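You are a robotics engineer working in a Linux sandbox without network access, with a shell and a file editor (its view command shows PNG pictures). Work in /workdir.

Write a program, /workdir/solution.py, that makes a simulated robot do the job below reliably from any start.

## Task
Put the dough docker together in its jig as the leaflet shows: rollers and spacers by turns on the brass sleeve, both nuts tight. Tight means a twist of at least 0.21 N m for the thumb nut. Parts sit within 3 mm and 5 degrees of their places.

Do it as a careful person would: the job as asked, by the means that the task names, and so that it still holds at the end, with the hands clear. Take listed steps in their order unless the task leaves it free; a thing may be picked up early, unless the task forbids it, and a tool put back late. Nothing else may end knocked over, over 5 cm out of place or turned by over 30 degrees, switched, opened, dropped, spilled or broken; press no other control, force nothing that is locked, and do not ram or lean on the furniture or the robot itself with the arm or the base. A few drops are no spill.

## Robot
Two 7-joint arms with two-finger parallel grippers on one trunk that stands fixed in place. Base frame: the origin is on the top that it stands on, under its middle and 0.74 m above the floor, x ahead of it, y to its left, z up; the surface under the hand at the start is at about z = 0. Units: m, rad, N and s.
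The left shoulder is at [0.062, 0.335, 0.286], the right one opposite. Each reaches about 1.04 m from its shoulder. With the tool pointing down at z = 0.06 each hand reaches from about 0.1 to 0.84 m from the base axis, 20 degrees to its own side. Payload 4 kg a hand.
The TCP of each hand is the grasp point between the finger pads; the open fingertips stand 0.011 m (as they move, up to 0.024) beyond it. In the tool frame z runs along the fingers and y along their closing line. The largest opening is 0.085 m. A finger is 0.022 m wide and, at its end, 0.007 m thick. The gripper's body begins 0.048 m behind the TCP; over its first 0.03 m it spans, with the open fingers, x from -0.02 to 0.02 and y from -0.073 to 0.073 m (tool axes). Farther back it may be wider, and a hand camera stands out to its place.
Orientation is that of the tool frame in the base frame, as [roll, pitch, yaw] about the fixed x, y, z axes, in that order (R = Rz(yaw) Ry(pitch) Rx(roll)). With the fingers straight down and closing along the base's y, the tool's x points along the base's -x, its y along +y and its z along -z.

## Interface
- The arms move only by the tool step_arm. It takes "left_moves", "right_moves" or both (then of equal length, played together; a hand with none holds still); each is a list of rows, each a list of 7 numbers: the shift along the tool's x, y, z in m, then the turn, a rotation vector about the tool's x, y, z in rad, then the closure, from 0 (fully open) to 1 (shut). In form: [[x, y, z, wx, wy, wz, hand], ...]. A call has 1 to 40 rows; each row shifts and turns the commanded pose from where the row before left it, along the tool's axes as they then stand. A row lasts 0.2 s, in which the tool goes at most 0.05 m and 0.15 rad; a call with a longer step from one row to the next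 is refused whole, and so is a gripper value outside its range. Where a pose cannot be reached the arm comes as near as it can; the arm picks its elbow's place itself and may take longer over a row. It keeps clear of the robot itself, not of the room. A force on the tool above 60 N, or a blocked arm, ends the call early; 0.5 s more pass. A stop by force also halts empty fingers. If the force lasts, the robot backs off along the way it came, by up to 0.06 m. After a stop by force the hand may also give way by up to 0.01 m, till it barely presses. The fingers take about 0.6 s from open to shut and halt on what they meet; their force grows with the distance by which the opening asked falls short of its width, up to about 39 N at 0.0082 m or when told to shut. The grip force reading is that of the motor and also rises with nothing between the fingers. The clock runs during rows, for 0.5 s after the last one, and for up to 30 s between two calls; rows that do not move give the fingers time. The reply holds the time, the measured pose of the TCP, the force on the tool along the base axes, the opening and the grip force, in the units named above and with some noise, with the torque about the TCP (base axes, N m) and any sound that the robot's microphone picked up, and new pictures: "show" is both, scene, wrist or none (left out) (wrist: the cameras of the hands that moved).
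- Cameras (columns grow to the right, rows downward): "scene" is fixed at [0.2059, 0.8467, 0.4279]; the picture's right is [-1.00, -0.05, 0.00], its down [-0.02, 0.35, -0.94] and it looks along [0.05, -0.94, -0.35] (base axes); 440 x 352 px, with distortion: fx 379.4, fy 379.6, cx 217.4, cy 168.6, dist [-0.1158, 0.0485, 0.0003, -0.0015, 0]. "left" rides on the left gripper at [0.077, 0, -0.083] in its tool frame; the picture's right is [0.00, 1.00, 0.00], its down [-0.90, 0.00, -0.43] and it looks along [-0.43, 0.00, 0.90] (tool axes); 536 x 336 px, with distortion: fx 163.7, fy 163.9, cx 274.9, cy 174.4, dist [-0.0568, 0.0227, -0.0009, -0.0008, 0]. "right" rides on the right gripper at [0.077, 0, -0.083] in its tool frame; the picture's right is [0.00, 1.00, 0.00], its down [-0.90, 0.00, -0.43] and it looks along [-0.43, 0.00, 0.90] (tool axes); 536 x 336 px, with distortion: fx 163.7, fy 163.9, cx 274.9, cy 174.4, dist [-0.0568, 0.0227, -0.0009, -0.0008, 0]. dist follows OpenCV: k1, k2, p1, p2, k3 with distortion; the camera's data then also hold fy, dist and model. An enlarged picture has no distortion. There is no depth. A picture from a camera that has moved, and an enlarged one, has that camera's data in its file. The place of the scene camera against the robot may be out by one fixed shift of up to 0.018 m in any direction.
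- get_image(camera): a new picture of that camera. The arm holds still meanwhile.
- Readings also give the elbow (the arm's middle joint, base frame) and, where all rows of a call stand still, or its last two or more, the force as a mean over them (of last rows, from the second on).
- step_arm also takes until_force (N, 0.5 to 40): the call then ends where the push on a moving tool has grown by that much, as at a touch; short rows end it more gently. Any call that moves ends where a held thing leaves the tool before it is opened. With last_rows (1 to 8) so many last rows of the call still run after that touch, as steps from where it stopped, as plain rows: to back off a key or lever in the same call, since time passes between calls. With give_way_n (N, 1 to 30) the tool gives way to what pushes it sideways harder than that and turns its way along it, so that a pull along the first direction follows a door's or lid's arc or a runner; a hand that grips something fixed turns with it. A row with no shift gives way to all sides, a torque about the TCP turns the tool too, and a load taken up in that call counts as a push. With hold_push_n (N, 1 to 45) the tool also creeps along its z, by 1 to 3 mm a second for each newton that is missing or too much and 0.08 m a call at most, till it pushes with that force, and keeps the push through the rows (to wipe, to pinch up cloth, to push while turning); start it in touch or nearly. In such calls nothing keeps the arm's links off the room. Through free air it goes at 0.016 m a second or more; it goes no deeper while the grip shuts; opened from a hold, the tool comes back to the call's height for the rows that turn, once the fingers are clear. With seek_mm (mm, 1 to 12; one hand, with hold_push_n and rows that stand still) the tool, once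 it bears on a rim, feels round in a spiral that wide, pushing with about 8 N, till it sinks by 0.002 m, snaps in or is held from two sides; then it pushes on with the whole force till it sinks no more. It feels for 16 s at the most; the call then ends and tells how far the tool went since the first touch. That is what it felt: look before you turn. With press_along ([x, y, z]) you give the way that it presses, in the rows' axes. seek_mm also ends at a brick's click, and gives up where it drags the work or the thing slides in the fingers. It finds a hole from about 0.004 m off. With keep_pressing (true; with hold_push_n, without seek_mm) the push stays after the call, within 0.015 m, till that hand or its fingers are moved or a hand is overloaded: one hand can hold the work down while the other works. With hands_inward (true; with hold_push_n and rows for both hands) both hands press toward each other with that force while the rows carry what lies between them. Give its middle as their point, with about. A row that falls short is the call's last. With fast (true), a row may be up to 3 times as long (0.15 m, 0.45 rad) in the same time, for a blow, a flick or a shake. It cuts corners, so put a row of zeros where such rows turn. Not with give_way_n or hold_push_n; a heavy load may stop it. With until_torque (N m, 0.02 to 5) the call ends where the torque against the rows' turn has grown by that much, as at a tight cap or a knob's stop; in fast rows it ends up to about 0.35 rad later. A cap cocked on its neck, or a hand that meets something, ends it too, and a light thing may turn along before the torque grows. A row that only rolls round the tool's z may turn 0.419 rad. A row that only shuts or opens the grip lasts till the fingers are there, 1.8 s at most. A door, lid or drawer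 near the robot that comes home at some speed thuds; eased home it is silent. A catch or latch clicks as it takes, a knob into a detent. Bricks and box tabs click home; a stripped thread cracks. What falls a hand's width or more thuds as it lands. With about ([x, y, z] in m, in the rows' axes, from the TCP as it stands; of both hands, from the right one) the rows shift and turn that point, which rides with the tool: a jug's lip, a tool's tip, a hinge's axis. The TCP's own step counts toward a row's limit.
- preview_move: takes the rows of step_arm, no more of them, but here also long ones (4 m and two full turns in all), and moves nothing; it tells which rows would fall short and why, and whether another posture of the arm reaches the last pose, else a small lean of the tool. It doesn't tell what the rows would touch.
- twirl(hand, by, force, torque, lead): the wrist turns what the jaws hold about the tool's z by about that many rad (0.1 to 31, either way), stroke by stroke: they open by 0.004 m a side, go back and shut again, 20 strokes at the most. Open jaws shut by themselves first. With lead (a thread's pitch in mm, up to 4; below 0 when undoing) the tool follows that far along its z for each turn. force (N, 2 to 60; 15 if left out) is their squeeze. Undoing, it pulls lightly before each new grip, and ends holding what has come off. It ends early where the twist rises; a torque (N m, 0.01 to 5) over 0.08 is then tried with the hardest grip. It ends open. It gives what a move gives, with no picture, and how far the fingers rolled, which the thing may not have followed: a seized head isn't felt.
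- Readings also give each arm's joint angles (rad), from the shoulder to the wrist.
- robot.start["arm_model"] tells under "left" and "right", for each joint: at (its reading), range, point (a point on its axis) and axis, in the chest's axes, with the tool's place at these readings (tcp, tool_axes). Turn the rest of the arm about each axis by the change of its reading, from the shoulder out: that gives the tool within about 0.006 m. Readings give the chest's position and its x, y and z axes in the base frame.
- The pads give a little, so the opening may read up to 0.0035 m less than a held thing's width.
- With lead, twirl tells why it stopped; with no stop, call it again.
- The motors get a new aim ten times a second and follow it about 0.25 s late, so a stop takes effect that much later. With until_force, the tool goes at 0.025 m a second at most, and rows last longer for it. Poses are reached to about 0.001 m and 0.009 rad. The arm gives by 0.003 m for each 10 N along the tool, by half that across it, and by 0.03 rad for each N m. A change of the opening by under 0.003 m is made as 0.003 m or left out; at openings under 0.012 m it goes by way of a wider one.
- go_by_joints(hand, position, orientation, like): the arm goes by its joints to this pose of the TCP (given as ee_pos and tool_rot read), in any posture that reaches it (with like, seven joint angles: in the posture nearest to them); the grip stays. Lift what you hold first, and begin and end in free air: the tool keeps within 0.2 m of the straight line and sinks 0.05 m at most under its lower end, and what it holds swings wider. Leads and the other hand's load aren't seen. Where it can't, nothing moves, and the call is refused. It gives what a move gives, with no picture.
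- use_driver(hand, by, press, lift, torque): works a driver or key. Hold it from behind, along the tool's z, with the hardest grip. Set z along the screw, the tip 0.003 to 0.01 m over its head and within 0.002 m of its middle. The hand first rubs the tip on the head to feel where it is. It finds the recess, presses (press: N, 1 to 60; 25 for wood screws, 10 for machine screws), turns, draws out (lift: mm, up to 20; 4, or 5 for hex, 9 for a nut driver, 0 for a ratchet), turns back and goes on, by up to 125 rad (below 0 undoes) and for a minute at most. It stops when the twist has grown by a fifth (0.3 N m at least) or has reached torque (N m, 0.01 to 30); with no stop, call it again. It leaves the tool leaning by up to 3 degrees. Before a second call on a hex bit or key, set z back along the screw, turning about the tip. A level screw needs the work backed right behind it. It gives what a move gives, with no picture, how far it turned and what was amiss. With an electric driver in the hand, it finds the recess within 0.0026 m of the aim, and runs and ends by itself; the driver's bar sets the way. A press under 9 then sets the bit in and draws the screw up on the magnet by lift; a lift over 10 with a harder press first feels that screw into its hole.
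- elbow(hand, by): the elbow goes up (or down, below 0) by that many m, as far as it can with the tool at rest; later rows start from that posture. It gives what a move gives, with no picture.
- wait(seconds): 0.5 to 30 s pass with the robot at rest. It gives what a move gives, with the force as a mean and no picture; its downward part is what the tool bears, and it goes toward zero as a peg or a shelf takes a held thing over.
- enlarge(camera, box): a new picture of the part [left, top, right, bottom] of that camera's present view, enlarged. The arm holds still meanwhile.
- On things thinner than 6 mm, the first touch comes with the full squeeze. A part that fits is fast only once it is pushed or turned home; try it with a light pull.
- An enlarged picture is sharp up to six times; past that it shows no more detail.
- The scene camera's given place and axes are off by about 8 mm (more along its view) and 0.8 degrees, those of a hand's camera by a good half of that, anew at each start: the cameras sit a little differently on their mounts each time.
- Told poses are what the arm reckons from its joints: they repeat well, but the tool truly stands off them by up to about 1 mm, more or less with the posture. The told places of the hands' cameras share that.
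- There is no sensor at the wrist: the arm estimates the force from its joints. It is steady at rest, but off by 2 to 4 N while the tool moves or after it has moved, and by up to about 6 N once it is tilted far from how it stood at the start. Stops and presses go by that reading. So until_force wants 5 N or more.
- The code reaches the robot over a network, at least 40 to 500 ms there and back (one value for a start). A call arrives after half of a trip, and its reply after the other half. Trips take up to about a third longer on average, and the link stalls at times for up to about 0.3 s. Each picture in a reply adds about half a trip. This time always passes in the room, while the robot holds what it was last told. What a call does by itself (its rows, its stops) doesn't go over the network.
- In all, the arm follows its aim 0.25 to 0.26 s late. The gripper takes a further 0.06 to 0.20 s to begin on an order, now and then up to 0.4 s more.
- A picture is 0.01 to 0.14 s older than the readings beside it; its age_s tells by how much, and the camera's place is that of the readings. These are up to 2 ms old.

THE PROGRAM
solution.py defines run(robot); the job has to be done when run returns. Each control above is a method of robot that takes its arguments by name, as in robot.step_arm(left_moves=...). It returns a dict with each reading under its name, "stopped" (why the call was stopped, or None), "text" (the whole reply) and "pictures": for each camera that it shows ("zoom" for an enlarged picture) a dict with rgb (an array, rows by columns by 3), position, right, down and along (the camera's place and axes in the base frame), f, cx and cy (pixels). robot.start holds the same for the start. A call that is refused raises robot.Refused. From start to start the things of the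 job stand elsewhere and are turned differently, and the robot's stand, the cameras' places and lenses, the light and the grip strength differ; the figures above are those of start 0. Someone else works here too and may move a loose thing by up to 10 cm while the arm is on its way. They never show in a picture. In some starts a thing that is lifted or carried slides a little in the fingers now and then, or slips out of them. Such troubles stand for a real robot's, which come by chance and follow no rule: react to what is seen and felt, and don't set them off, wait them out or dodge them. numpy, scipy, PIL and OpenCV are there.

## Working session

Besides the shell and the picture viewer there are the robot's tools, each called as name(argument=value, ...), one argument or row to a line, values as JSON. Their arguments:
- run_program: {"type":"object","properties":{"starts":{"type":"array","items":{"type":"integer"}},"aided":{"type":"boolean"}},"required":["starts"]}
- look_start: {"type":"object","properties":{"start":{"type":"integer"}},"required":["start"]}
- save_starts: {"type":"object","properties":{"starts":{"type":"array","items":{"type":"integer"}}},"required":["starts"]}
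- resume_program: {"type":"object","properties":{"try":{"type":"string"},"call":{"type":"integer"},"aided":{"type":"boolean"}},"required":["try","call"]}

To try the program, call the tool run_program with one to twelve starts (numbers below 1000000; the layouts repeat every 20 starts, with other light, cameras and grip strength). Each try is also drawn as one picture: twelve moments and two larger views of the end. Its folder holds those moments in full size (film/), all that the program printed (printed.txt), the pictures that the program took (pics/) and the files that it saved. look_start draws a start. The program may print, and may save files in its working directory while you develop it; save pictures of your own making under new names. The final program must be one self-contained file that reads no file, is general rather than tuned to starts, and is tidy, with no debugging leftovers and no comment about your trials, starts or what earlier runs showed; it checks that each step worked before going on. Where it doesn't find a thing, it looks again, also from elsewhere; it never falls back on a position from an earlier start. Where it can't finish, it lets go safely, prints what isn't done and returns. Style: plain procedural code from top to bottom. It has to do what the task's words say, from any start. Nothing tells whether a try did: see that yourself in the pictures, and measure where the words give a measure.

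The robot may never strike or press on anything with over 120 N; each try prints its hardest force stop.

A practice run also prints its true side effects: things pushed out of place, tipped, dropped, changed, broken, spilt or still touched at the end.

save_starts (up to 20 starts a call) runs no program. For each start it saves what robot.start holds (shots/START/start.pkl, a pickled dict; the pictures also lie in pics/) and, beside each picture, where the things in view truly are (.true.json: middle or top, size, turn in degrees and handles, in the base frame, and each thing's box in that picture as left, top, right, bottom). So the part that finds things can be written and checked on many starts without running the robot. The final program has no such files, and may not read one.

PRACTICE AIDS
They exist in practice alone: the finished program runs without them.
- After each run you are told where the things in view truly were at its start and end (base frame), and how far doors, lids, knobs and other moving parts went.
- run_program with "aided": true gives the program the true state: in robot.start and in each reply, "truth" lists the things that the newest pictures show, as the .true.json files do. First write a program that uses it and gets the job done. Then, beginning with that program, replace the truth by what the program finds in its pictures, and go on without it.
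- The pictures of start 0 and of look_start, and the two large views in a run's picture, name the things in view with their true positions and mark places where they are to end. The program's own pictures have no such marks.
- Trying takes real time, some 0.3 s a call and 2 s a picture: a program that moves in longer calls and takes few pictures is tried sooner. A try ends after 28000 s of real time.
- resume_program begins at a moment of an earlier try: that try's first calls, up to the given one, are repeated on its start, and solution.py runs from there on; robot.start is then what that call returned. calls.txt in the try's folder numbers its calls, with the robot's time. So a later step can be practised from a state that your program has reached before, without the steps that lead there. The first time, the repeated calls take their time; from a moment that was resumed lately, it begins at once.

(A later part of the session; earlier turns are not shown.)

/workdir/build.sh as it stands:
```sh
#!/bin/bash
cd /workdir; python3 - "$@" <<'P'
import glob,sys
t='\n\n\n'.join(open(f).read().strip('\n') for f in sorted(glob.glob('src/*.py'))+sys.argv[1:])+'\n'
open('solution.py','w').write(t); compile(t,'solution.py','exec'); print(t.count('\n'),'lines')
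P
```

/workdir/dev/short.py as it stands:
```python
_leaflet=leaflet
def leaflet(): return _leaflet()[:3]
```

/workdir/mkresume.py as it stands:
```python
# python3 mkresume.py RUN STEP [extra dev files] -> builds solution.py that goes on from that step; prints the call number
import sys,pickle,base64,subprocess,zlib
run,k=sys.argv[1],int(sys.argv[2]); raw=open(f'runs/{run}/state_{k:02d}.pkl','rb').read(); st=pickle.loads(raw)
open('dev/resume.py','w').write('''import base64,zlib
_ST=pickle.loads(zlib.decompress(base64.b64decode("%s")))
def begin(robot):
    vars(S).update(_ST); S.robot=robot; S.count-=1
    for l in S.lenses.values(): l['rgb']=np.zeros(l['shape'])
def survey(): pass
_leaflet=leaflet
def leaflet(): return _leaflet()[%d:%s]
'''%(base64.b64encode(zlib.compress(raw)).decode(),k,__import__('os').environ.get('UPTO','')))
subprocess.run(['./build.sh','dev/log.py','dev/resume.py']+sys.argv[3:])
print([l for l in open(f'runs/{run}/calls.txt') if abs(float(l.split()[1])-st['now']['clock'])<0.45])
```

```bash
cd /workdir; ./build.sh dev/log.py
cat > brief.sh <<'E'
#!/bin/bash
# odd lines of the logs of a batch
for r in runs/$1*; do echo "== $r $(grep -c STEP $r/log.txt) steps, end $(tail -1 $r/log.txt), grip $(grep -m1 -o 'w 0.0[0-9]* [0-9.]*$' $r/log.txt)"; head -c 600 $r/printed.txt; grep -E '!|SET|PRESS|SEEK|NOT|FAIL|False|None|plan' $r/log.txt | grep -v 'twirl None' | cut -c1-${2:-130} | sed 's/the twist at the wrist rose to the torque asked for/ROSE/' | head -${3:-14}; done
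E
chmod +x brief.sh
```

```text
1440 lines
```

run_program(
  starts=[64,74,75,65,66,73,70,77,67,76,61,63],
)

```text
start 64: the program ran to its end; ended at 712 s after 446 calls; force stops 0; side effects: none; picture: runs/022_start64/film.png
truly, at the start (base frame, m): brass sleeve middle [0.312, 0.333, 0.054], turned 48.0 degrees; wooden grip middle [0.388, 0.083, 0.046], turned 119.0 degrees; pin roller middle [0.26, -0.216, 0.005], turned 72.0 degrees; pin roller middle [0.357, -0.119, 0.005], turned 58.0 degrees; pin roller middle [-0.062, -0.076, 0.005], turned 33.0 degrees; pin roller middle [0.101, -0.044, 0.005], turned 126.0 degrees; pin roller middle [0.07, 0.091, 0.005], turned 145.0 degrees; green spacer middle [0.301, 0.051, 0.005], turned 166.0 degrees; green spacer middle [0.272, 0.009, 0.005], turned -40.0 degrees; green spacer middle [0.336, 0.112, 0.005], turned 106.0 degrees; green spacer middle [0.393, -0.006, 0.005], turned -21.0 degrees; side plate middle [0.402, 0.312, 0.021], turned 48.0 degrees; thumb nut middle [0.509, 0.146, 0.007], turned 122.0 degrees; thumb nut middle [0.595, 0.212, 0.007], turned 95.0 degrees; ring cake leaflet middle [0.386, 0.703, 0.133], turned 45.0 degrees; almond ring middle [0.457, 0.521, 0.011], turned 45.0 degrees
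truly, at the end (base frame, m): 
Stopped: the roller could not be brought to its post. Not done: roller, grip, plate, nut, nut.

start 74: the program ran to its end; ended at 1411 s after 590 calls; force stops 0; side effects: none; picture: runs/022_start74/film.png
truly, at the start (base frame, m): brass sleeve middle [0.499, 0.29, 0.054], turned -92.0 degrees; wooden grip middle [0.244, 0.453, 0.046], turned 179.0 degrees; pin roller middle [0.066, 0.735, 0.005], turned -27.0 degrees; pin roller middle [0.09, 0.6, 0.005], turned 46.0 degrees; pin roller middle [0.248, 0.733, 0.005], turned 1.0 degrees; pin roller middle [0.32, 0.644, 0.005], turned -44.0 degrees; pin roller middle [0.454, 0.676, 0.005], turned 23.0 degrees; green spacer middle [0.164, 0.601, 0.005], turned -35.0 degrees; green spacer middle [0.27, 0.506, 0.005], turned -171.0 degrees; green spacer middle [0.198, 0.395, 0.005], turned -139.0 degrees; green spacer middle [0.184, 0.463, 0.005], turned -66.0 degrees; side plate middle [0.417, 0.248, 0.021], turned -92.0 degrees; thumb nut middle [0.297, 0.352, 0.011], turned 76.0 degrees; thumb nut middle [0.311, 0.175, 0.015], turned 33.0 degrees; almond ring middle [0.495, 0.058, 0.011], turned -90.0 degrees; ring cake leaflet middle [0.674, -0.02, 0.133], turned -90.0 degrees
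truly, at the end (base frame, m): wooden grip middle [0.361, 0.435, 0.063], turned 145.0 degrees; pin roller middle [0.359, 0.545, 0.101], turned -95.0 degrees; pin roller middle [0.359, 0.545, 0.062], turned 28.0 degrees; pin roller middle [0.359, 0.545, 0.081], turned -49.0 degrees; pin roller middle [0.359, 0.545, 0.022], turned -61.0 degrees; pin roller middle [0.359, 0.545, 0.042], turned 16.0 degrees; green spacer middle [0.359, 0.544, 0.091], turned -99.0 degrees; green spacer middle [0.359, 0.545, 0.032], turned 174.0 degrees; green spacer middle [0.359, 0.545, 0.071], turned -105.0 degrees; green spacer middle [0.359, 0.545, 0.052], turned -87.0 degrees; side plate middle [0.36, 0.49, 0.111], turned -89.0 degrees; thumb nut middle [0.36, 0.545, 0.121], turned 15.0 degrees; thumb nut middle [0.36, 0.435, 0.121], turned 82.0 degrees; docker frame middle [0.36, 0.49, 0.069], turned -90.0 degrees; blue parts board middle [0.417, 0.247, 0.015], turned -92.0 degrees

start 75: the program ran to its end; ended at 74 s after 27 calls; force stops 0; side effects: none; picture: runs/022_start75/film.png
truly, at the start (base frame, m): brass sleeve middle [0.711, 0.092, 0.054], turned -8.0 degrees; wooden grip middle [0.758, 0.055, 0.054], turned 132.0 degrees; pin roller middle [0.179, -0.097, 0.005], turned 100.0 degrees; pin roller middle [0.325, -0.109, 0.005], turned -57.0 degrees; pin roller middle [0.165, 0.073, 0.005], turned 79.0 degrees; pin roller middle [0.329, 0.004, 0.005], turned -23.0 degrees; pin roller middle [0.275, 0.1, 0.005], turned 66.0 degrees; green spacer middle [0.399, -0.216, 0.005], turned -154.0 degrees; green spacer middle [0.572, -0.234, 0.005], turned -111.0 degrees; green spacer middle [0.458, -0.116, 0.005], turned -5.0 degrees;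 green spacer middle [0.566, -0.138, 0.005], turned -40.0 degrees; side plate middle [0.744, 0.006, 0.021], turned -8.0 degrees; thumb nut middle [0.657, -0.098, 0.015], turned 116.0 degrees; thumb nut middle [0.793, -0.213, 0.007], turned 9.0 degrees; docker leaflet middle [0.412, 0.265, 0.133], turned 1.0 degrees; docker frame middle [0.51, -0.04, 0.069], turned 0.0 degrees
truly, at the end (base frame, m): brass sleeve middle [0.711, 0.092, 0.054], turned -8.0 degrees; wooden grip middle [0.758, 0.055, 0.054], turned 132.0 degrees; pin roller middle [0.179, -0.097, 0.005], turned 100.0 degrees; pin roller middle [0.325, -0.109, 0.005], turned -57.0 degrees; pin roller middle [0.165, 0.073, 0.005], turned 79.0 degrees; pin roller middle [0.329, 0.004, 0.005], turned -23.0 degrees; pin roller middle [0.275, 0.1, 0.005], turned 66.0 degrees; green spacer middle [0.399, -0.216, 0.005], turned -154.0 degrees; green spacer middle [0.572, -0.234, 0.005], turned -111.0 degrees; green spacer middle [0.458, -0.116, 0.005], turned -5.0 degrees; green spacer middle [0.566, -0.138, 0.005], turned -40.0 degrees; side plate middle [0.744, 0.006, 0.021], turned -8.0 degrees; thumb nut middle [0.657, -0.098, 0.015], turned 116.0 degrees; thumb nut middle [0.793, -0.213, 0.007], turned 9.0 degrees
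Stopped: the jig and the parts board are not to be seen. Not done: sleeve, roller, spacer, roller, spacer, roller, spacer, roller, spacer, roller, grip, plate, nut, nut.

start 65: the program ran to its end; ended at 1310 s after 536 calls; force stops 0; side effects: none; picture: runs/022_start65/film.png
truly, at the start (base frame, m): brass sleeve middle [0.406, -0.265, 0.054], turned -91.0 degrees; wooden grip middle [0.143, -0.418, 0.013], turned 96.0 degrees; pin roller middle [0.204, 0.258, 0.005], turned 168.0 degrees; pin roller middle [0.106, 0.073, 0.005], turned -69.0 degrees; pin roller middle [0.399, 0.329, 0.005], turned -149.0 degrees; pin roller middle [0.446, -0.001, 0.005], turned -60.0 degrees; pin roller middle [0.325, 0.19, 0.005], turned -46.0 degrees; green spacer middle [0.355, 0.07, 0.005], turned -149.0 degrees; green spacer middle [0.218, 0.13, 0.005], turned -128.0 degrees; green spacer middle [0.127, -0.07, 0.005], turned 113.0 degrees; green spacer middle [0.191, -0.047, 0.005], turned -139.0 degrees; side plate middle [0.326, -0.309, 0.021], turned -91.0 degrees; thumb nut middle [0.154, -0.2, 0.007], turned -63.0 degrees; thumb nut middle [0.216, -0.326, 0.015], turned -101.0 degrees; docker leaflet middle [0.619, 0.168, 0.133], turned -89.0 degrees; blue parts board middle [0.326, -0.309, 0.015], turned -91.0 degrees
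truly, at the end (base frame, m): brass sleeve middle [0.31, -0.006, 0.063], turned -68.0 degrees; wooden grip middle [0.309, -0.116, 0.063], turned 129.0 degrees; pin roller middle [0.31, -0.005, 0.081], turned 135.0 degrees; pin roller middle [0.31, -0.006, 0.042], turned -43.0 degrees; pin roller middle [0.31, -0.006, 0.101], turned 179.0 degrees; pin roller middle [0.31, -0.006, 0.022], turned -61.0 degrees; pin roller middle [0.31, -0.005, 0.062], turned -90.0 degrees; green spacer middle [0.31, -0.005, 0.052], turned -153.0 degrees; green spacer middle [0.31, -0.005, 0.091], turned -135.0 degrees; green spacer middle [0.31, -0.005, 0.071], turned 145.0 degrees; green spacer middle [0.31, -0.005, 0.032], turned -133.0 degrees; side plate middle [0.31, -0.06, 0.111], turned -91.0 degrees; thumb nut middle [0.311, -0.005, 0.121], turned -59.0 degrees; thumb nut middle [0.309, -0.115, 0.121], turned -110.0 degrees; docker frame middle [0.31, -0.06, 0.069], turned -91.0 degrees; blue parts board middle [0.326, -0.309, 0.015], turned -91.0 degrees

start 66: the program ran to its end; ended at 1231 s after 557 calls; force stops 0; side effects: none; picture: runs/022_start66/film.png
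truly, at the start (base frame, m): brass sleeve middle [0.461, -0.277, 0.054], turned -82.0 degrees; wooden grip middle [0.225, -0.206, 0.013], turned 11.0 degrees; pin roller middle [0.154, 0.156, 0.005], turned 177.0 degrees; pin roller middle [0.211, 0.053, 0.005], turned -40.0 degrees; pin roller middle [0.317, 0.227, 0.005], turned -167.0 degrees; pin roller middle [0.318, 0.072, 0.005], turned -179.0 degrees; pin roller middle [0.422, 0.14, 0.005], turned 160.0 degrees; green spacer middle [0.246, -0.063, 0.005], turned -135.0 degrees; green spacer middle [0.149, -0.044, 0.005], turned 108.0 degrees; green spacer middle [0.216, -0.129, 0.005], turned 24.0 degrees; green spacer middle [0.169, -0.209, 0.005], turned -65.0 degrees; side plate middle [0.388, -0.332, 0.021], turned -82.0 degrees; thumb nut middle [0.171, -0.269, 0.007], turned -76.0 degrees; thumb nut middle [0.215, -0.351, 0.007], turned 4.0 degrees; docker leaflet middle [0.613, 0.072, 0.133], turned -86.0 degrees; blue parts board middle [0.388, -0.332, 0.015], turned -82.0 degrees
truly, at the end (base frame, m): brass sleeve middle [0.361, -0.056, 0.063], turned -67.0 degrees; wooden grip middle [0.359, -0.165, 0.063], turned 116.0 degrees; pin roller middle [0.36, -0.056, 0.081], turned 135.0 degrees; pin roller middle [0.36, -0.055, 0.062], turned -31.0 degrees; pin roller middle [0.36, -0.056, 0.101], turned 180.0 degrees; pin roller middle [0.36, -0.056, 0.022], turned -150.0 degrees; pin roller middle [0.36, -0.056, 0.042], turned 134.0 degrees; green spacer middle [0.36, -0.056, 0.032], turned -121.0 degrees; green spacer middle [0.36, -0.056, 0.091], turned 87.0 degrees; green spacer middle [0.36, -0.056, 0.052], turned 30.0 degrees; green spacer middle [0.36, -0.056, 0.071], turned -31.0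 degrees; side plate middle [0.36, -0.11, 0.111], turned -91.0 degrees; thumb nut middle [0.361, -0.056, 0.121], turned -67.0 degrees; thumb nut middle [0.359, -0.166, 0.121], turned -9.0 degrees; docker frame middle [0.36, -0.111, 0.069], turned -91.0 degrees; blue parts board middle [0.388, -0.332, 0.015], turned -82.0 degrees

start 73: the program ran to its end; ended at 1396 s after 650 calls; force stops 0; side effects: none; picture: runs/022_start73/film.png
truly, at the start (base frame, m): brass sleeve middle [0.45, -0.3, 0.054], turned -90.0 degrees; wooden grip middle [0.25, -0.497, 0.027], turned 179.0 degrees; pin roller middle [0.196, 0.173, 0.005], turned 106.0 degrees; pin roller middle [0.405, 0.264, 0.005], turned 140.0 degrees; pin roller middle [0.328, 0.076, 0.005], turned -77.0 degrees; pin roller middle [0.458, 0.069, 0.005], turned -47.0 degrees; green spacer middle [0.189, 0.022, 0.005], turned 67.0 degrees; green spacer middle [0.216, -0.064, 0.005], turned 160.0 degrees; green spacer middle [0.275, -0.041, 0.005], turned -56.0 degrees; green spacer middle [0.143, -0.222, 0.005], turned -144.0 degrees; side plate middle [0.37, -0.345, 0.021], turned -90.0 degrees; thumb nut middle [0.25, -0.185, 0.007], turned -131.0 degrees; thumb nut middle [0.311, -0.4, 0.015], turned 87.0 degrees; docker leaflet middle [0.648, 0.036, 0.133], turned -88.0 degrees; blue parts board middle [0.37, -0.345, 0.015], turned -90.0 degrees; docker frame middle [0.36, -0.11, 0.069], turned -90.0 degrees
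truly, at the end (base frame, m): brass sleeve middle [0.36, -0.055, 0.063], turned -75.0 degrees; wooden grip middle [0.36, -0.165, 0.063], turned 26.0 degrees; pin roller middle [0.36, -0.056, 0.062], turned 59.0 degrees; pin roller middle [0.36, -0.056, 0.081], turned -136.0 degrees; pin roller middle [0.36, -0.056, 0.101], turned 89.0 degrees; pin roller middle [0.36, -0.055, 0.022], turned -117.0 degrees; pin roller middle [0.36, -0.055, 0.042], turned -48.0 degrees; side plate middle [0.36, -0.11, 0.111], turned -90.0 degrees; thumb nut middle [0.361, -0.055, 0.121], turned 146.0 degrees; thumb nut middle [0.359, -0.165, 0.121], turned 138.0 degrees; docker frame middle [0.36, -0.11, 0.069], turned -91.0 degrees; blue parts board middle [0.37, -0.345, 0.015], turned -90.0 degrees; docker leaflet middle [0.648, 0.036, 0.133], turned -88.0 degrees

start 70: the program ran to its end; ended at 1500 s after 568 calls; force stops 0; side effects: none; picture: runs/022_start70/film.png
truly, at the start (base frame, m): brass sleeve middle [0.4, -0.25, 0.054], turned -90.0 degrees; wooden grip middle [0.601, -0.169, 0.046], turned -69.0 degrees; pin roller middle [0.183, 0.219, 0.005], turned 78.0 degrees; pin roller middle [0.22, 0.125, 0.005], turned 15.0 degrees; pin roller middle [0.306, 0.295, 0.005], turned -103.0 degrees; pin roller middle [0.419, 0.115, 0.005], turned -5.0 degrees; pin roller middle [0.328, 0.179, 0.005], turned 113.0 degrees; green spacer middle [0.198, -0.005, 0.005], turned 62.0 degrees; green spacer middle [0.126, 0.028, 0.005], turned 158.0 degrees; green spacer middle [0.089, -0.146, 0.005], turned 147.0 degrees; green spacer middle [0.216, -0.119, 0.005], turned -31.0 degrees; side plate middle [0.32, -0.295, 0.021], turned -90.0 degrees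; thumb nut middle [0.231, -0.189, 0.012], turned -60.0 degrees; thumb nut middle [0.164, -0.238, 0.007], turned 46.0 degrees; docker leaflet middle [0.612, 0.169, 0.133], turned -89.0 degrees; blue parts board middle [0.32, -0.295, 0.015], turned -90.0 degrees
truly, at the end (base frame, m): brass sleeve middle [0.31, -0.005, 0.063], turned -78.0 degrees; wooden grip middle [0.309, -0.115, 0.063], turned -97.0 degrees; pin roller middle [0.31, -0.005, 0.081], turned 46.0 degrees; pin roller middle [0.309, -0.005, 0.022], turned -58.0 degrees; pin roller middle [0.31, -0.005, 0.101], turned -145.0 degrees; pin roller middle [0.31, -0.005, 0.042], turned -15.0 degrees; pin roller middle [0.309, -0.005, 0.062], turned 90.0 degrees; green spacer middle [0.31, -0.004, 0.052], turned 78.0 degrees; green spacer middle [0.31, -0.005, 0.071], turned -169.0 degrees; green spacer middle [0.31, -0.004, 0.091], turned -179.0 degrees; green spacer middle [0.31, -0.005, 0.032], turned -7.0 degrees; side plate middle [0.31, -0.06, 0.111], turned -90.0 degrees; thumb nut middle [0.31, -0.005, 0.121], turned -133.0 degrees; thumb nut middle [0.31, -0.115, 0.121], turned 40.0 degrees; docker frame middle [0.31, -0.06, 0.069], turned -90.0 degrees; blue parts board middle [0.32, -0.295, 0.015], turned -90.0 degrees

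start 77: the program ran to its end; ended at 1362 s after 576 calls; force stops 0; side effects: none; picture: runs/022_start77/film.png
truly, at the start (base frame, m): brass sleeve middle [0.342, -0.202, 0.054], turned -87.0 degrees; wooden grip middle [0.177, -0.094, 0.046], turned -99.0 degrees; pin roller middle [0.228, 0.245, 0.005], turned -55.0 degrees; pin roller middle [0.066, 0.187, 0.005], turned -31.0 degrees; pin roller middle [0.205, 0.364, 0.005], turned -130.0 degrees; pin roller middle [0.225, 0.13, 0.005], turned 72.0 degrees; pin roller middle [0.384, 0.157, 0.005], turned -42.0 degrees; green spacer middle [0.138, 0.067, 0.005], turned -83.0 degrees; green spacer middle [0.188, 0.0, 0.005], turned 89.0 degrees; green spacer middle [0.088, 0.059, 0.005], turned 42.0 degrees; side plate middle [0.265, -0.252, 0.021], turned -87.0 degrees; thumb nut middle [0.172, -0.302, 0.015], turned 9.0 degrees; docker leaflet middle [0.544, 0.21, 0.133], turned -89.0 degrees; docker frame middle [0.26, -0.01, 0.069], turned -90.0 degrees; blue parts board middle [0.265, -0.252, 0.015], turned -87.0 degrees; almond ring middle [0.395, -0.442, 0.011], turned -90.0 degrees
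truly, at the end (base frame, m): brass sleeve middle [0.261, 0.045, 0.063], turned -67.0 degrees; wooden grip middle [0.26, -0.065, 0.063], turned -111.0 degrees; pin roller middle [0.261, 0.045, 0.062], turned -60.0 degrees; pin roller middle [0.261, 0.045, 0.101], turned -151.0 degrees; pin roller middle [0.26, 0.045, 0.042], turned 42.0 degrees; pin roller middle [0.26, 0.045, 0.022], turned -90.0 degrees; green spacer middle [0.261, 0.045, 0.032], turned 57.0 degrees; side plate middle [0.26, -0.01, 0.111], turned -91.0 degrees; thumb nut middle [0.26, -0.065, 0.121], turned -43.0 degrees; docker frame middle [0.26, -0.01, 0.069], turned -91.0 degrees; blue parts board middle [0.265, -0.252, 0.015], turned -87.0 degrees; chocolate figure seven middle [0.135, -0.72, 0.037], turned -90.0 degrees; chocolate star topper middle [0.165, -0.625, 0.039], turned -90.0 degrees; chocolate figure two middle [0.135, -0.78, 0.037], turned -90.0 degrees; chocolate figure two middle [0.135, -0.84, 0.037], turned -90.0 degrees; almond ring middle [0.365, -0.59, 0.011], turned -90.0 degrees

start 67: the program ran to its end; ended at 1602 s after 925 calls; force stops 0; side effects: none; picture: runs/022_start67/film.png
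truly, at the start (base frame, m): brass sleeve middle [0.451, -0.296, 0.054], turned -88.0 degrees; wooden grip middle [0.557, -0.12, 0.046], turned -119.0 degrees; pin roller middle [0.282, 0.149, 0.005], turned 34.0 degrees; pin roller middle [0.25, -0.004, 0.005], turned -42.0 degrees; pin roller middle [0.378, 0.22, 0.005], turned -36.0 degrees; pin roller middle [0.466, 0.016, 0.005], turned -104.0 degrees; pin roller middle [0.406, 0.127, 0.005], turned -100.0 degrees; green spacer middle [0.145, -0.052, 0.005], turned -75.0 degrees; green spacer middle [0.263, -0.14, 0.005], turned 70.0 degrees; green spacer middle [0.206, -0.091, 0.005], turned 164.0 degrees; green spacer middle [0.111, -0.208, 0.005], turned 7.0 degrees; side plate middle [0.372, -0.344, 0.021], turned -88.0 degrees; thumb nut middle [0.322, -0.319, 0.015], turned -22.0 degrees; thumb nut middle [0.299, -0.42, 0.015], turned 125.0 degrees; blue parts board middle [0.372, -0.344, 0.015], turned -88.0 degrees; docker leaflet middle [0.663, 0.146, 0.133], turned -91.0 degrees
truly, at the end (base frame, m): brass sleeve middle [0.36, -0.055, 0.063], turned -91.0 degrees; wooden grip middle [0.36, -0.165, 0.063], turned -129.0 degrees; pin roller middle [0.359, -0.055, 0.081], turned -44.0 degrees; pin roller middle [0.359, -0.055, 0.022], turned 3.0 degrees; pin roller middle [0.36, -0.055, 0.101], turned -60.0 degrees; pin roller middle [0.36, -0.055, 0.042], turned -108.0 degrees; pin roller middle [0.359, -0.055, 0.062], turned -120.0 degrees; green spacer middle [0.359, -0.054, 0.071], turned -44.0 degrees; green spacer middle [0.36, -0.054, 0.032], turned 92.0 degrees; green spacer middle [0.36, -0.055, 0.052], turned -161.0 degrees; green spacer middle [0.36, -0.055, 0.091], turned -49.0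 degrees; side plate middle [0.36, -0.11, 0.111], turned -90.0 degrees; thumb nut middle [0.36, -0.055, 0.121], turned -38.0 degrees; thumb nut middle [0.36, -0.165, 0.121], turned 104.0 degrees; docker frame middle [0.36, -0.11, 0.069], turned -90.0 degrees; blue parts board middle [0.372, -0.344, 0.015], turned -88.0 degrees

start 76: the program ran to its end; ended at 1271 s after 573 calls; force stops 0; side effects: none; picture: runs/022_start76/film.png
truly, at the start (base frame, m): brass sleeve middle [0.468, -0.282, 0.054], turned -83.0 degrees; wooden grip middle [0.581, -0.256, 0.046], turned 44.0 degrees; pin roller middle [0.217, 0.178, 0.005], turned -53.0 degrees; pin roller middle [0.281, 0.084, 0.005], turned 103.0 degrees; pin roller middle [0.331, 0.239, 0.005], turned 28.0 degrees; pin roller middle [0.468, -0.026, 0.005], turned -102.0 degrees; pin roller middle [0.432, 0.208, 0.005], turned 3.0 degrees; green spacer middle [0.274, -0.087, 0.005], turned 100.0 degrees; green spacer middle [0.218, -0.09, 0.005], turned -162.0 degrees; green spacer middle [0.23, -0.165, 0.005], turned -146.0 degrees; green spacer middle [0.166, -0.143, 0.005], turned -125.0 degrees; side plate middle [0.394, -0.337, 0.021], turned -83.0 degrees; thumb nut middle [0.275, -0.306, 0.015], turned -169.0 degrees; thumb nut middle [0.143, -0.227, 0.007], turned -110.0 degrees; blue parts board middle [0.394, -0.337, 0.015], turned -83.0 degrees; docker leaflet middle [0.653, 0.093, 0.133], turned -96.0 degrees
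truly, at the end (base frame, m): brass sleeve middle [0.36, -0.055, 0.063], turned -63.0 degrees; wooden grip middle [0.36, -0.165, 0.063], turned 75.0 degrees; pin roller middle [0.36, -0.055, 0.062], turned -89.0 degrees; pin roller middle [0.359, -0.054, 0.042], turned 77.0 degrees; pin roller middle [0.359, -0.055, 0.101], turned -89.0 degrees; pin roller middle [0.359, -0.055, 0.022], turned -91.0 degrees; pin roller middle [0.359, -0.055, 0.081], turned -14.0 degrees; green spacer middle [0.36, -0.054, 0.032], turned 109.0 degrees; green spacer middle [0.359, -0.055, 0.071], turned 170.0 degrees; green spacer middle [0.359, -0.055, 0.052], turned -119.0 degrees; green spacer middle [0.359, -0.055, 0.091], turned -108.0 degrees; side plate middle [0.36, -0.11, 0.111], turned -90.0 degrees; thumb nut middle [0.36, -0.055, 0.121], turned -154.0 degrees; thumb nut middle [0.36, -0.165, 0.121], turned -129.0 degrees; docker frame middle [0.36, -0.11, 0.069], turned -90.0 degrees; blue parts board middle [0.394, -0.337, 0.015], turned -83.0 degrees

start 61: the program ran to its end; ended at 2067 s after 715 calls; force stops 1, the hardest at 60 N; side effects: none; picture: runs/022_start61/film.png
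truly, at the start (base frame, m): brass sleeve middle [0.466, -0.305, 0.054], turned -86.0 degrees; wooden grip middle [0.443, -0.085, 0.046], turned 96.0 degrees; pin roller middle [0.252, 0.247, 0.005], turned 63.0 degrees; pin roller middle [0.218, 0.123, 0.005], turned -97.0 degrees; pin roller middle [0.391, 0.273, 0.005], turned -170.0 degrees; pin roller middle [0.377, 0.091, 0.005], turned 146.0 degrees; pin roller middle [0.489, 0.121, 0.005], turned 152.0 degrees; green spacer middle [0.302, 0.07, 0.005], turned 40.0 degrees; green spacer middle [0.274, -0.067, 0.005], turned -49.0 degrees; green spacer middle [0.263, -0.207, 0.005], turned -161.0 degrees; green spacer middle [0.21, -0.196, 0.005], turned 105.0 degrees; side plate middle [0.389, -0.355, 0.021], turned -86.0 degrees; thumb nut middle [0.16, -0.129, 0.007], turned 17.0 degrees; thumb nut middle [0.321, -0.426, 0.015], turned -31.0 degrees; docker leaflet middle [0.67, 0.112, 0.133], turned -92.0 degrees; blue parts board middle [0.389, -0.355, 0.015], turned -86.0 degrees
truly, at the end (base frame, m): brass sleeve middle [0.359, -0.055, 0.063], turned -74.0 degrees; wooden grip middle [0.361, -0.165, 0.063], turned 95.0 degrees; pin roller middle [0.36, -0.055, 0.081], turned 42.0 degrees; pin roller middle [0.36, -0.055, 0.062], turned -91.0 degrees; pin roller middle [0.36, -0.055, 0.101], turned 146.0 degrees; pin roller middle [0.36, -0.055, 0.022], turned 119.0 degrees; pin roller middle [0.359, -0.055, 0.042], turned 163.0 degrees; green spacer middle [0.36, -0.055, 0.091], turned 32.0 degrees; green spacer middle [0.359, -0.055, 0.032], turned -75.0 degrees; green spacer middle [0.359, -0.056, 0.052], turned -159.0 degrees; green spacer middle [0.36, -0.055, 0.071], turned 128.0 degrees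; side plate middle [0.36, -0.11, 0.111], turned -90.0 degrees; thumb nut middle [0.361, -0.164, 0.121], turned 178.0 degrees; thumb nut middle [0.36, -0.055, 0.121], turned 12.0 degrees; docker frame middle [0.36, -0.11, 0.069], turned -90.0 degrees; blue parts board middle [0.389, -0.355, 0.015], turned -86.0 degrees
Stopped: the nut did not go home. Not done: nut.

start 63: the program ran to its end; ended at 1374 s after 528 calls; force stops 0; side effects: none; picture: runs/022_start63/film.png
truly, at the start (base frame, m): brass sleeve middle [0.422, -0.259, 0.054], turned -91.0 degrees; wooden grip middle [0.27, -0.325, 0.054], turned -137.0 degrees; pin roller middle [0.156, 0.249, 0.005], turned 65.0 degrees; pin roller middle [0.103, 0.097, 0.005], turned -93.0 degrees; pin roller middle [0.348, 0.258, 0.005], turned -27.0 degrees; pin roller middle [0.433, -0.003, 0.005], turned 178.0 degrees; pin roller middle [0.392, 0.142, 0.005], turned -176.0 degrees; green spacer middle [0.258, 0.077, 0.005], turned -149.0 degrees; green spacer middle [0.199, 0.078, 0.005], turned 138.0 degrees; green spacer middle [0.175, 0.001, 0.005], turned -5.0 degrees; green spacer middle [0.178, -0.171, 0.005], turned -153.0 degrees; side plate middle [0.341, -0.302, 0.021], turned -91.0 degrees; thumb nut middle [0.256, -0.218, 0.015], turned 37.0 degrees; thumb nut middle [0.128, -0.261, 0.007], turned 87.0 degrees; blue parts board middle [0.341, -0.302, 0.015], turned -91.0 degrees; docker leaflet middle [0.6, 0.258, 0.133], turned -87.0 degrees
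truly, at the end (base frame, m): brass sleeve middle [0.311, -0.006, 0.063], turned -89.0 degrees; wooden grip middle [0.309, -0.116, 0.063], turned -72.0 degrees; pin roller middle [0.311, -0.006, 0.101], turned 31.0 degrees; pin roller middle [0.311, -0.006, 0.062], turned -150.0 degrees; pin roller middle [0.311, -0.006, 0.081], turned -105.0 degrees; pin roller middle [0.311, -0.006, 0.022], turned 141.0 degrees; pin roller middle [0.311, -0.006, 0.042], turned 165.0 degrees; green spacer middle [0.311, -0.006, 0.032], turned -153.0 degrees; side plate middle [0.31, -0.061, 0.111], turned -90.0 degrees; thumb nut middle [0.311, -0.006, 0.121], turned 114.0 degrees; thumb nut middle [0.309, -0.116, 0.121], turned 81.0 degrees; docker frame middle [0.31, -0.061, 0.069], turned -91.0 degrees; blue parts board middle [0.341, -0.302, 0.015], turned -91.0 degrees; chocolate star topper middle [0.215, -0.675, 0.039], turned -90.0 degrees; chocolate figure seven middle [0.185, -0.771, 0.037], turned -90.0 degrees; chocolate figure two middle [0.185, -0.83, 0.037], turned -90.0 degrees
```

```bash
cd /workdir
./brief.sh 022 140 16
```

```text
== runs/022_start61 14 steps, end 2067 END cpu 38, grip w 0.0137 27.5
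Stopped: the nut did not go home. Not done: nut.
701    ! step_arm stopped in row 5 (right hand): the held thing left the tool; the commanded pose is now the measured one ['heard: thud'] [1
701    ! move short [159.7, -126.7, 175.1] [160.1, -126.8, 330.0] [2.3, 0.39, 1.5, 2.25, -0.35, 1.05, -2.4]
714   NOT LOWERED LOST [334.5, -30.5, 174.2]
725   on post nut None 0.16
955    ! twirl ROSE [] [360.2, -56.2, 142.5] 1.396
977    ! twirl ROSE [] [359.9, -55.0, 142.2] 0.838
989    ! twirl ROSE [] [360.2, -55.4, 141.9] 0.017
1046   grasp False lean 10 cost 1.2 w 0.0853 0.0
1046   plan nut [145.8, -88.0, 5.5] right refused 1
1058 examine right nut False [161.4, -71.1, 6.3] moved [15.6, 16.9, 0.8] tilt 70 0.06 clutter 0
1058   TAKE FAILED nut
1116    ! go_by_joints stopped (left hand): the held thing left the tool; the commanded pose is now the measured one ['heard: thud'] [252.9,
1116   NOT LOWERED LOST [252.9, -142.6, 336.8]
1128   on post nut None 0.22
1160    ! step_arm stopped in row 4 (left hand): the held thing left the tool; the commanded pose is now the measured one [] [265.6, -193.1,
1160    ! move short [265.6, -193.1, 50.2] [265.5, -193.9, 50.8] [1.18, 0.86, -0.02, 1.4, 0.02, 0.88, 1.92]
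== runs/022_start63 14 steps, end 1373 END cpu 30, grip w 0.0128 25.9
1030    ! twirl ROSE [] [310.4, -5.8, 142.6] 1.972
1042    ! twirl ROSE [] [309.6, -5.7, 142.4] 0.017
1302    ! twirl ROSE [] [309.2, -116.9, 146.4] 1.885
1360    ! twirl ROSE [] [308.8, -116.5, 146.7] 0.367
== runs/022_start64 10 steps, end 712 END cpu 33, grip w 0.0133 25.9
Stopped: the roller could not be brought to its post. Not done: roller, grip, plate, nut, nut.
610   NOT LOWERED  [-62.1, -77.1, 330.7]
616    ! step_arm None ['heard: thud'] [-61.9, -77.0, 330.6] 
617   SET DOWN
683   plan roller [-47.7, -333.5, 6.7] None refused 0
683   TAKE FAILED roller
697   plan roller [-46.4, -334.3, 5.7] None refused 0
697   TAKE FAILED roller
699   plan roller [-46.5, -334.3, 6.0] None refused 0
699   TAKE FAILED roller
700   plan roller [-46.5, -334.3, 5.9] None refused 0
700   TAKE FAILED roller
702   plan roller [-46.5, -334.4, 6.0] None refused 0
702   TAKE FAILED roller
704   plan roller [-46.5, -334.3, 6.0] None refused 0
704   TAKE FAILED roller
705   plan roller [-46.5, -334.4, 6.0] None refused 0
== runs/022_start65 14 steps, end 1309 END cpu 30, grip w 0.0133 33.4
674    ! go_by_joints None ['the right upper arm leant on something, up to 4 N'] [303.6, -99.8, 370.0] 
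756   PRESSED
998    ! twirl ROSE [] [310.9, -3.5, 144.5] 1.885
1010    ! twirl ROSE [] [311.6, -3.2, 144.4] 0.035
1022    ! twirl ROSE [] [312.1, -2.8, 144.2] 0.0
1278    ! twirl ROSE [] [308.5, -112.1, 145.1] 2.496
1290    ! twirl ROSE [] [308.8, -111.8, 145.3] 0.035
1302    ! twirl ROSE [] [309.0, -111.9, 145.3] 0.017
== runs/022_start66 14 steps, end 1231 END cpu 34, grip w 0.0129 24.6
298   grasp False lean 0 cost 0.54 w 0.0851 0.1
298   plan roller [211.0, 53.3, 5.0] left refused 1
302 examine left roller False [218.7, 59.5, -9.7] moved [7.7, 6.2, -14.7] tilt 0 0.02 clutter 0
302   TAKE FAILED roller
932    ! twirl ROSE [] [360.5, -55.9, 143.2] 1.885
944    ! twirl ROSE [] [360.0, -55.8, 142.7] 0.035
1196    ! twirl ROSE [] [359.1, -166.2, 142.9] 1.798
1208    ! twirl ROSE [] [359.3, -166.2, 142.8] 0.017
== runs/022_start67 14 steps, end 1602 END cpu 39, grip w 0.0135 43.1
546   grasp False lean 10 cost 0.74 w 0.0848 0.0
546   plan spacer [111.3, -207.9, 5.0] left refused 1
550 examine left spacer False [102.1, -214.0, 25.5] moved [-9.2, -6.1, 20.5] tilt 67 0.09 clutter 0
550   TAKE FAILED spacer
552    ! move short [110.3, -207.8, 191.8] [111.3, -207.9, 330.0] [1.36, 0.65, -0.21, 1.32, 0.14, 1.18, 1.87]
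553    ! move short [110.4, -207.9, 191.4] [110.3, -207.8, 191.8] [1.36, 0.65, -0.21, 1.32, 0.14, 1.18, 1.87]
554    ! move short [110.5, -207.9, 191.5] [110.4, -207.9, 330.0] [1.36, 0.65, -0.21, 1.32, 0.14, 1.18, 1.87]
555    ! move short [110.4, -207.9, 191.5] [110.5, -207.9, 191.5] [1.36, 0.65, -0.21, 1.32, 0.14, 1.18, 1.87]
556    ! move short [110.5, -207.9, 191.4] [110.4, -207.9, 330.0] [1.36, 0.65, -0.21, 1.32, 0.14, 1.18, 1.87]
557    ! move short [110.4, -207.9, 191.4] [110.5, -207.9, 191.4] [1.36, 0.65, -0.21, 1.32, 0.14, 1.18, 1.87]
558    ! move short [110.5, -207.9, 191.4] [110.4, -207.9, 330.0] [1.36, 0.65, -0.21, 1.32, 0.14, 1.18, 1.87]
559    ! move short [110.5, -207.9, 191.5] [110.5, -207.9, 330.0] [1.36, 0.65, -0.21, 1.32, 0.14, 1.18, 1.87]
560    ! move short [110.5, -207.9, 191.5] [110.5, -207.9, 191.5] [1.36, 0.65, -0.21, 1.32, 0.14, 1.18, 1.87]
560    ! move short [110.4, -207.9, 191.4] [110.5, -207.9, 330.0] [1.36, 0.65, -0.21, 1.32, 0.14, 1.18, 1.87]
561    ! move short [110.5, -207.9, 191.4] [110.4, -207.9, 191.4] [1.36, 0.65, -0.21, 1.32, 0.14, 1.18, 1.87]
562    ! move short [110.5, -207.9, 191.4] [110.5, -207.9, 330.0] [1.36, 0.65, -0.21, 1.32, 0.14, 1.18, 1.87]
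== runs/022_start70 14 steps, end 1500 END cpu 36, grip w 0.0135 38.9
1179    ! twirl ROSE [] [311.2, -5.4, 143.0] 1.798
1191    ! twirl ROSE [] [311.7, -5.7, 143.1] 0.035
1203    ! twirl ROSE [] [311.3, -5.1, 142.8] 0.035
1217   plan nut [163.6, -236.8, 12.8] left refused 1
1221   plan nut [163.6, -236.8, 12.8] left refused 2
1225   plan nut [163.6, -236.8, 12.8] left refused 3
1234   plan nut [164.0, -238.0, 9.0] left refused 3
1461    ! twirl ROSE [] [310.0, -115.0, 142.6] 2.286
1474    ! twirl ROSE [] [309.8, -115.1, 142.7] 0.035
1486    ! twirl ROSE [] [309.4, -114.9, 142.9] 0.035
== runs/022_start73 14 steps, end 1396 END cpu 38, grip w 0.0141 26.2
386    ! go_by_joints stopped (left hand): the held thing left the tool; the commanded pose is now the measured one ['heard: thud'] [313.3, 
386   NOT LOWERED LOST [313.3, -43.6, 333.3]
390    ! move short [308.8, -45.8, 379.1] [313.3, -43.6, 378.3] [0.97, 0.34, -0.01, 1.22, 0.0, 1.59, 1.4]
403   on post roller None 0.21
560   plan spacer [142.5, -222.0, 4.9] left refused 1
564   plan spacer [142.5, -222.0, 4.9] left refused 2
571   plan spacer [142.8, -221.8, 5.0] left refused 2
733    ! step_arm stopped in row 3 (right hand): the held thing left the tool; the commanded pose is now the measured one [] [369.1, -345.7,
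733    ! move short [369.1, -345.7, 146.3] [368.7, -345.1, 330.0] [0.18, 0.25, 0.29, 2.19, -0.11, 0.71, -1.38]
742   NOT LOWERED LOST [391.0, -111.1, 164.7]
752   on post plate None 0.24
1035    ! twirl ROSE [] [361.1, -55.9, 147.9] 2.339
1046    ! twirl ROSE [] [360.5, -55.5, 148.1] 0.017
1060    ! twirl ROSE [] [360.8, -55.2, 148.2] 0.75
1104   NOT LOWERED  [309.5, -400.6, 330.0]
1120   SET DOWN
== runs/022_start74 14 steps, end 1411 END cpu 35, grip w 0.0141 41.8
398   grasp False lean 0 cost 0.13 w 0.0847 0.1
398   plan roller [247.4, 732.9, 5.0] left refused 1
403 examine left roller False [247.5, 733.0, 9.8] moved [0.1, 0.1, 4.8] tilt 0 0.05 clutter 0
403   TAKE FAILED roller
899    ! step_arm None ['the left tool went since the first touch: [-0.0008, 0.0077, -0.0057]'] [361.6, 547.1, 151.2] 
899   SEEK from [362.3, 539.1, 156.7] to [361.6, 547.1, 151.2]
1102    ! twirl ROSE [] [361.0, 544.2, 145.1] 2.077
1114    ! twirl ROSE [] [360.6, 543.9, 145.2] 0.035
1126    ! twirl ROSE [] [360.1, 544.4, 145.2] 0.035
1372    ! twirl ROSE [] [363.0, 434.5, 146.4] 2.112
1384    ! twirl ROSE [] [362.2, 435.0, 146.1] 0.035
1395    ! twirl ROSE [] [362.6, 435.2, 145.9] 0.035
== runs/022_start75 0 steps, end 72 END cpu 3, grip 
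Stopped: the jig and the parts board are not to be seen. Not done: sleeve, roller, spacer, roller, spacer, roller, spacer, roller, spacer, roller, grip, plate, nut, nut.
== runs/022_start76 14 steps, end 1271 END cpu 34, grip w 0.0136 41.9
666    ! step_arm stopped in row 4 (right hand): the held thing left the tool; the commanded pose is now the measured one [] [394.0, -336.1,
666    ! move short [394.0, -336.1, 63.6] [393.8, -336.7, 64.1] [-0.02, 0.49, 0.0, 2.2, -0.01, 0.45, -1.4]
674   NOT LOWERED LOST [391.6, -110.7, 164.5]
684   on post plate None 0.28
966    ! twirl ROSE [] [360.1, -55.9, 142.3] 2.112
977    ! twirl ROSE [] [360.2, -55.3, 142.6] 0.035
989    ! twirl ROSE [] [361.0, -55.0, 142.5] 0.035
1018   plan nut [142.1, -229.1, 12.8] left refused 1
1022   plan nut [142.1, -229.1, 12.8] left refused 2
1028   plan nut [143.1, -227.4, 9.0] left refused 2
1241    ! twirl ROSE [] [361.2, -165.1, 144.3] 1.972
1253    ! twirl ROSE [] [360.1, -165.1, 144.4] 0.035
1264    ! twirl ROSE [] [358.7, -165.2, 144.4] 0.035
== runs/022_start77 14 steps, end 1362 END cpu 36, grip w 0.0127 24.0
215   grasp False lean 0 cost 0.13 w 0.0848 0.1
215   plan roller [225.2, 131.3, 5.0] right refused 1
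220 examine right roller False [239.5, 108.9, -10.3] moved [14.2, -22.4, -15.3] tilt 0 0.04 clutter 0
220   TAKE FAILED roller
469 examine right spacer False [104.5, -49.1, 31.1] moved [-2.0, 20.4, 24.0] tilt 72 0.15 clutter 0
469   TAKE FAILED spacer
776    ! step_arm stopped in row 2 (left hand): it sank and bears again, or is held from two sides; the commanded pose is now the measured o
776   SEEK from [265.8, 50.8, 154.6] to [263.5, 49.5, 148.8]
984    ! twirl ROSE [] [261.1, 46.6, 141.8] 1.92
1020    ! twirl ROSE [] [260.5, 47.2, 141.9] 0.192
1267    ! twirl ROSE [] [259.9, -63.7, 142.1] 2.88
1349    ! twirl ROSE [] [259.8, -64.2, 142.4] 0.995
```

```bash
cd /workdir; awk '$1>=680' runs/022_start61/log.txt | sed 's/the twist at the wrist rose to the torque asked for/ROSE/; s/the commanded pose is now the measured one//' | cut -c1-210
```

```text
689 examine right nut True [159.5, -129.2, 9.0] moved [-0.2, 1.0, -3.6] tilt 0 0.77 clutter 0
700   grasp True lean 10 cost 1.06 w 0.0292 28.0
701    ! step_arm stopped in row 5 (right hand): the held thing left the tool;  ['heard: thud'] [159.7, -126.7, 175.1] 
701    ! move short [159.7, -126.7, 175.1] [160.1, -126.8, 330.0] [2.3, 0.39, 1.5, 2.25, -0.35, 1.05, -2.4]
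714   NOT LOWERED LOST [334.5, -30.5, 174.2]
725   on post nut None 0.16
737 examine right nut True [321.3, -426.5, 17.0] moved [1.5, -0.2, 3.3] tilt 0 0.8 clutter 519
747   grasp True lean 0 cost 0.52 w 0.0292 27.5
756   in hand [0.5, -0.2, 0.3] [-0.0, -0.0, 0.0] stay/slid 0.51 0.53 w 0.0292
756   post [-0.1, 0.4] [0.77]
760     down to 121.5 off [0.6, 0.2] skew [0.5, 0.2, -1.3]
765   on post nut 7.1 0.69
820    ! twirl None [] [360.1, -55.2, 147.6] 12.008
879    ! twirl None [] [359.6, -56.3, 144.9] 12.008
938    ! twirl None [] [359.9, -57.1, 143.1] 12.008
955    ! twirl ROSE [] [360.2, -56.2, 142.5] 1.396
977    ! twirl ROSE [] [359.9, -55.0, 142.2] 0.838
989    ! twirl ROSE [] [360.2, -55.4, 141.9] 0.017
991   screwed True
999   on post nut -0.8 0.73
999 STEP 13 nut at 998.6
1019   noted new [('nut', [145.7, -84.4, 12.2], 0.8)] gone []
1033 examine right nut True [145.8, -88.0, 5.5] moved [0.1, -3.6, -6.6] tilt 0 0.74 clutter 0
1046   grasp False lean 10 cost 1.2 w 0.0853 0.0
1046   plan nut [145.8, -88.0, 5.5] right refused 1
1058 examine right nut False [161.4, -71.1, 6.3] moved [15.6, 16.9, 0.8] tilt 70 0.06 clutter 0
1058   TAKE FAILED nut
1066   noted new [('nut', [73.9, -94.3, 9.0], 0.74)] gone []
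1092 examine left nut True [74.4, -95.2, 5.9] moved [0.8, -2.0, -13.8] tilt 0 0.63 clutter 21
1100 examine left nut True [74.2, -95.6, 7.3] moved [-0.1, -0.4, 1.4] tilt 9 0.65 clutter 20
1110   grasp True lean 9 cost 0.71 w 0.0292 28.0
1116    ! go_by_joints stopped (left hand): the held thing left the tool;  ['heard: thud'] [252.9, -142.6, 336.8] 
1116   NOT LOWERED LOST [252.9, -142.6, 336.8]
1128   on post nut None 0.22
1142   noted new [('nut', [264.3, -192.6, 11.2], 0.81)] gone []
1150 examine left nut True [265.5, -193.9, 5.0] moved [1.2, -1.2, -6.1] tilt 0 0.71 clutter 92
1160    ! step_arm stopped in row 4 (left hand): the held thing left the tool;  [] [265.6, -193.1, 50.2] 
1160    ! move short [265.6, -193.1, 50.2] [265.5, -193.9, 50.8] [1.18, 0.86, -0.02, 1.4, 0.02, 0.88, 1.92]
1160   grasp True lean 0 cost 0.2 w 0.0 21.5
1167   NOT LOWERED LOST [391.1, -152.4, 173.3]
1177   on post nut None 0.19
1188   noted new [('nut', [382.7, -384.1, 20.9], 0.58), ('nut', [378.6, -316.4, 21.5], 0.65), ('nut', [266.4, -194.0, 10.1], 0.81)] gone []
1195 examine left nut True [265.3, -194.3, 6.4] moved [-1.1, -0.2, -3.7] tilt 0 0.73 clutter 91
1206   grasp True lean 0 cost 0.18 w 0.0296 27.8
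1213   in hand [-0.1, -0.0, -0.6] [0.2, 11.7, -0.0] stay/slid 0.45 0.54 w 0.0296
1213   post [-0.9, -0.4] [0.83]
1217     down to 124.5 off [0.4, -0.3] skew [-1.6, -1.3, -0.1]
1220   in hand [-2.4, -0.3, -1.5] [-0.0, 0.1, 0.0] stay/slid 0.37 0.38 w 0.0292
1220   post [-0.1, 0.0] [0.86]
1224     down to 114.4 off [-0.1, -0.1] skew [-1.6, -1.2, 0.1]
1229   on post nut -3.6 0.55
1294    ! twirl None [] [359.2, -166.6, 142.3] 12.008
1353    ! twirl None [] [360.2, -167.0, 144.0] 12.008
1389    ! twirl the grip shut on nothing [] [360.7, -166.2, 148.8] 6.283
1396    ! twirl None [] [360.2, -166.1, 148.8] 1.606
1410    ! twirl None [] [359.6, -165.8, 148.5] 1.606
1424    ! twirl None [] [359.2, -165.4, 148.9] 1.606
1426   screwed False
1433   on post nut -4.0 0.57
1498    ! twirl None [] [359.4, -165.0, 143.1] 12.008
1557    ! twirl None [] [358.5, -165.1, 144.1] 12.008
1606    ! twirl None [] [360.1, -165.5, 144.3] 12.008
1638    ! twirl the force on the tool passed its limit at 60 N (the readings are from after the stop);  [] [359.2, -167.4, 151.8] 3.892
1640    ! twirl the jaws are shut, and hold nothing [] [358.5, -166.8, 151.9] 0.0
1643    ! twirl the jaws are shut, and hold nothing [] [358.4, -166.9, 151.9] 0.0
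1645    ! twirl the jaws are shut, and hold nothing [] [358.4, -166.9, 151.9] 0.0
1648   screwed False
1649   on post nut -3.7 0.59
1703    ! twirl None [] [360.7, -164.2, 142.1] 12.008
1761    ! twirl None [] [360.7, -164.1, 142.2] 12.008
1819    ! twirl None [] [360.4, -163.9, 142.6] 12.008
1876    ! twirl None [] [359.8, -163.1, 143.0] 12.008
1935    ! twirl None [] [360.2, -163.4, 144.6] 12.008
1993    ! twirl None [] [360.8, -164.2, 144.9] 12.008
2015    ! twirl the grip shut on nothing [] [361.0, -165.2, 149.3] 2.967
2022    ! twirl None [] [359.6, -165.7, 149.2] 1.606
2037    ! twirl None [] [361.1, -164.2, 149.4] 1.606
2055    ! twirl None [] [360.7, -164.1, 149.3] 1.606
2058   screwed False
2065   on post nut -2.1 0.54
2067 END cpu 38
```

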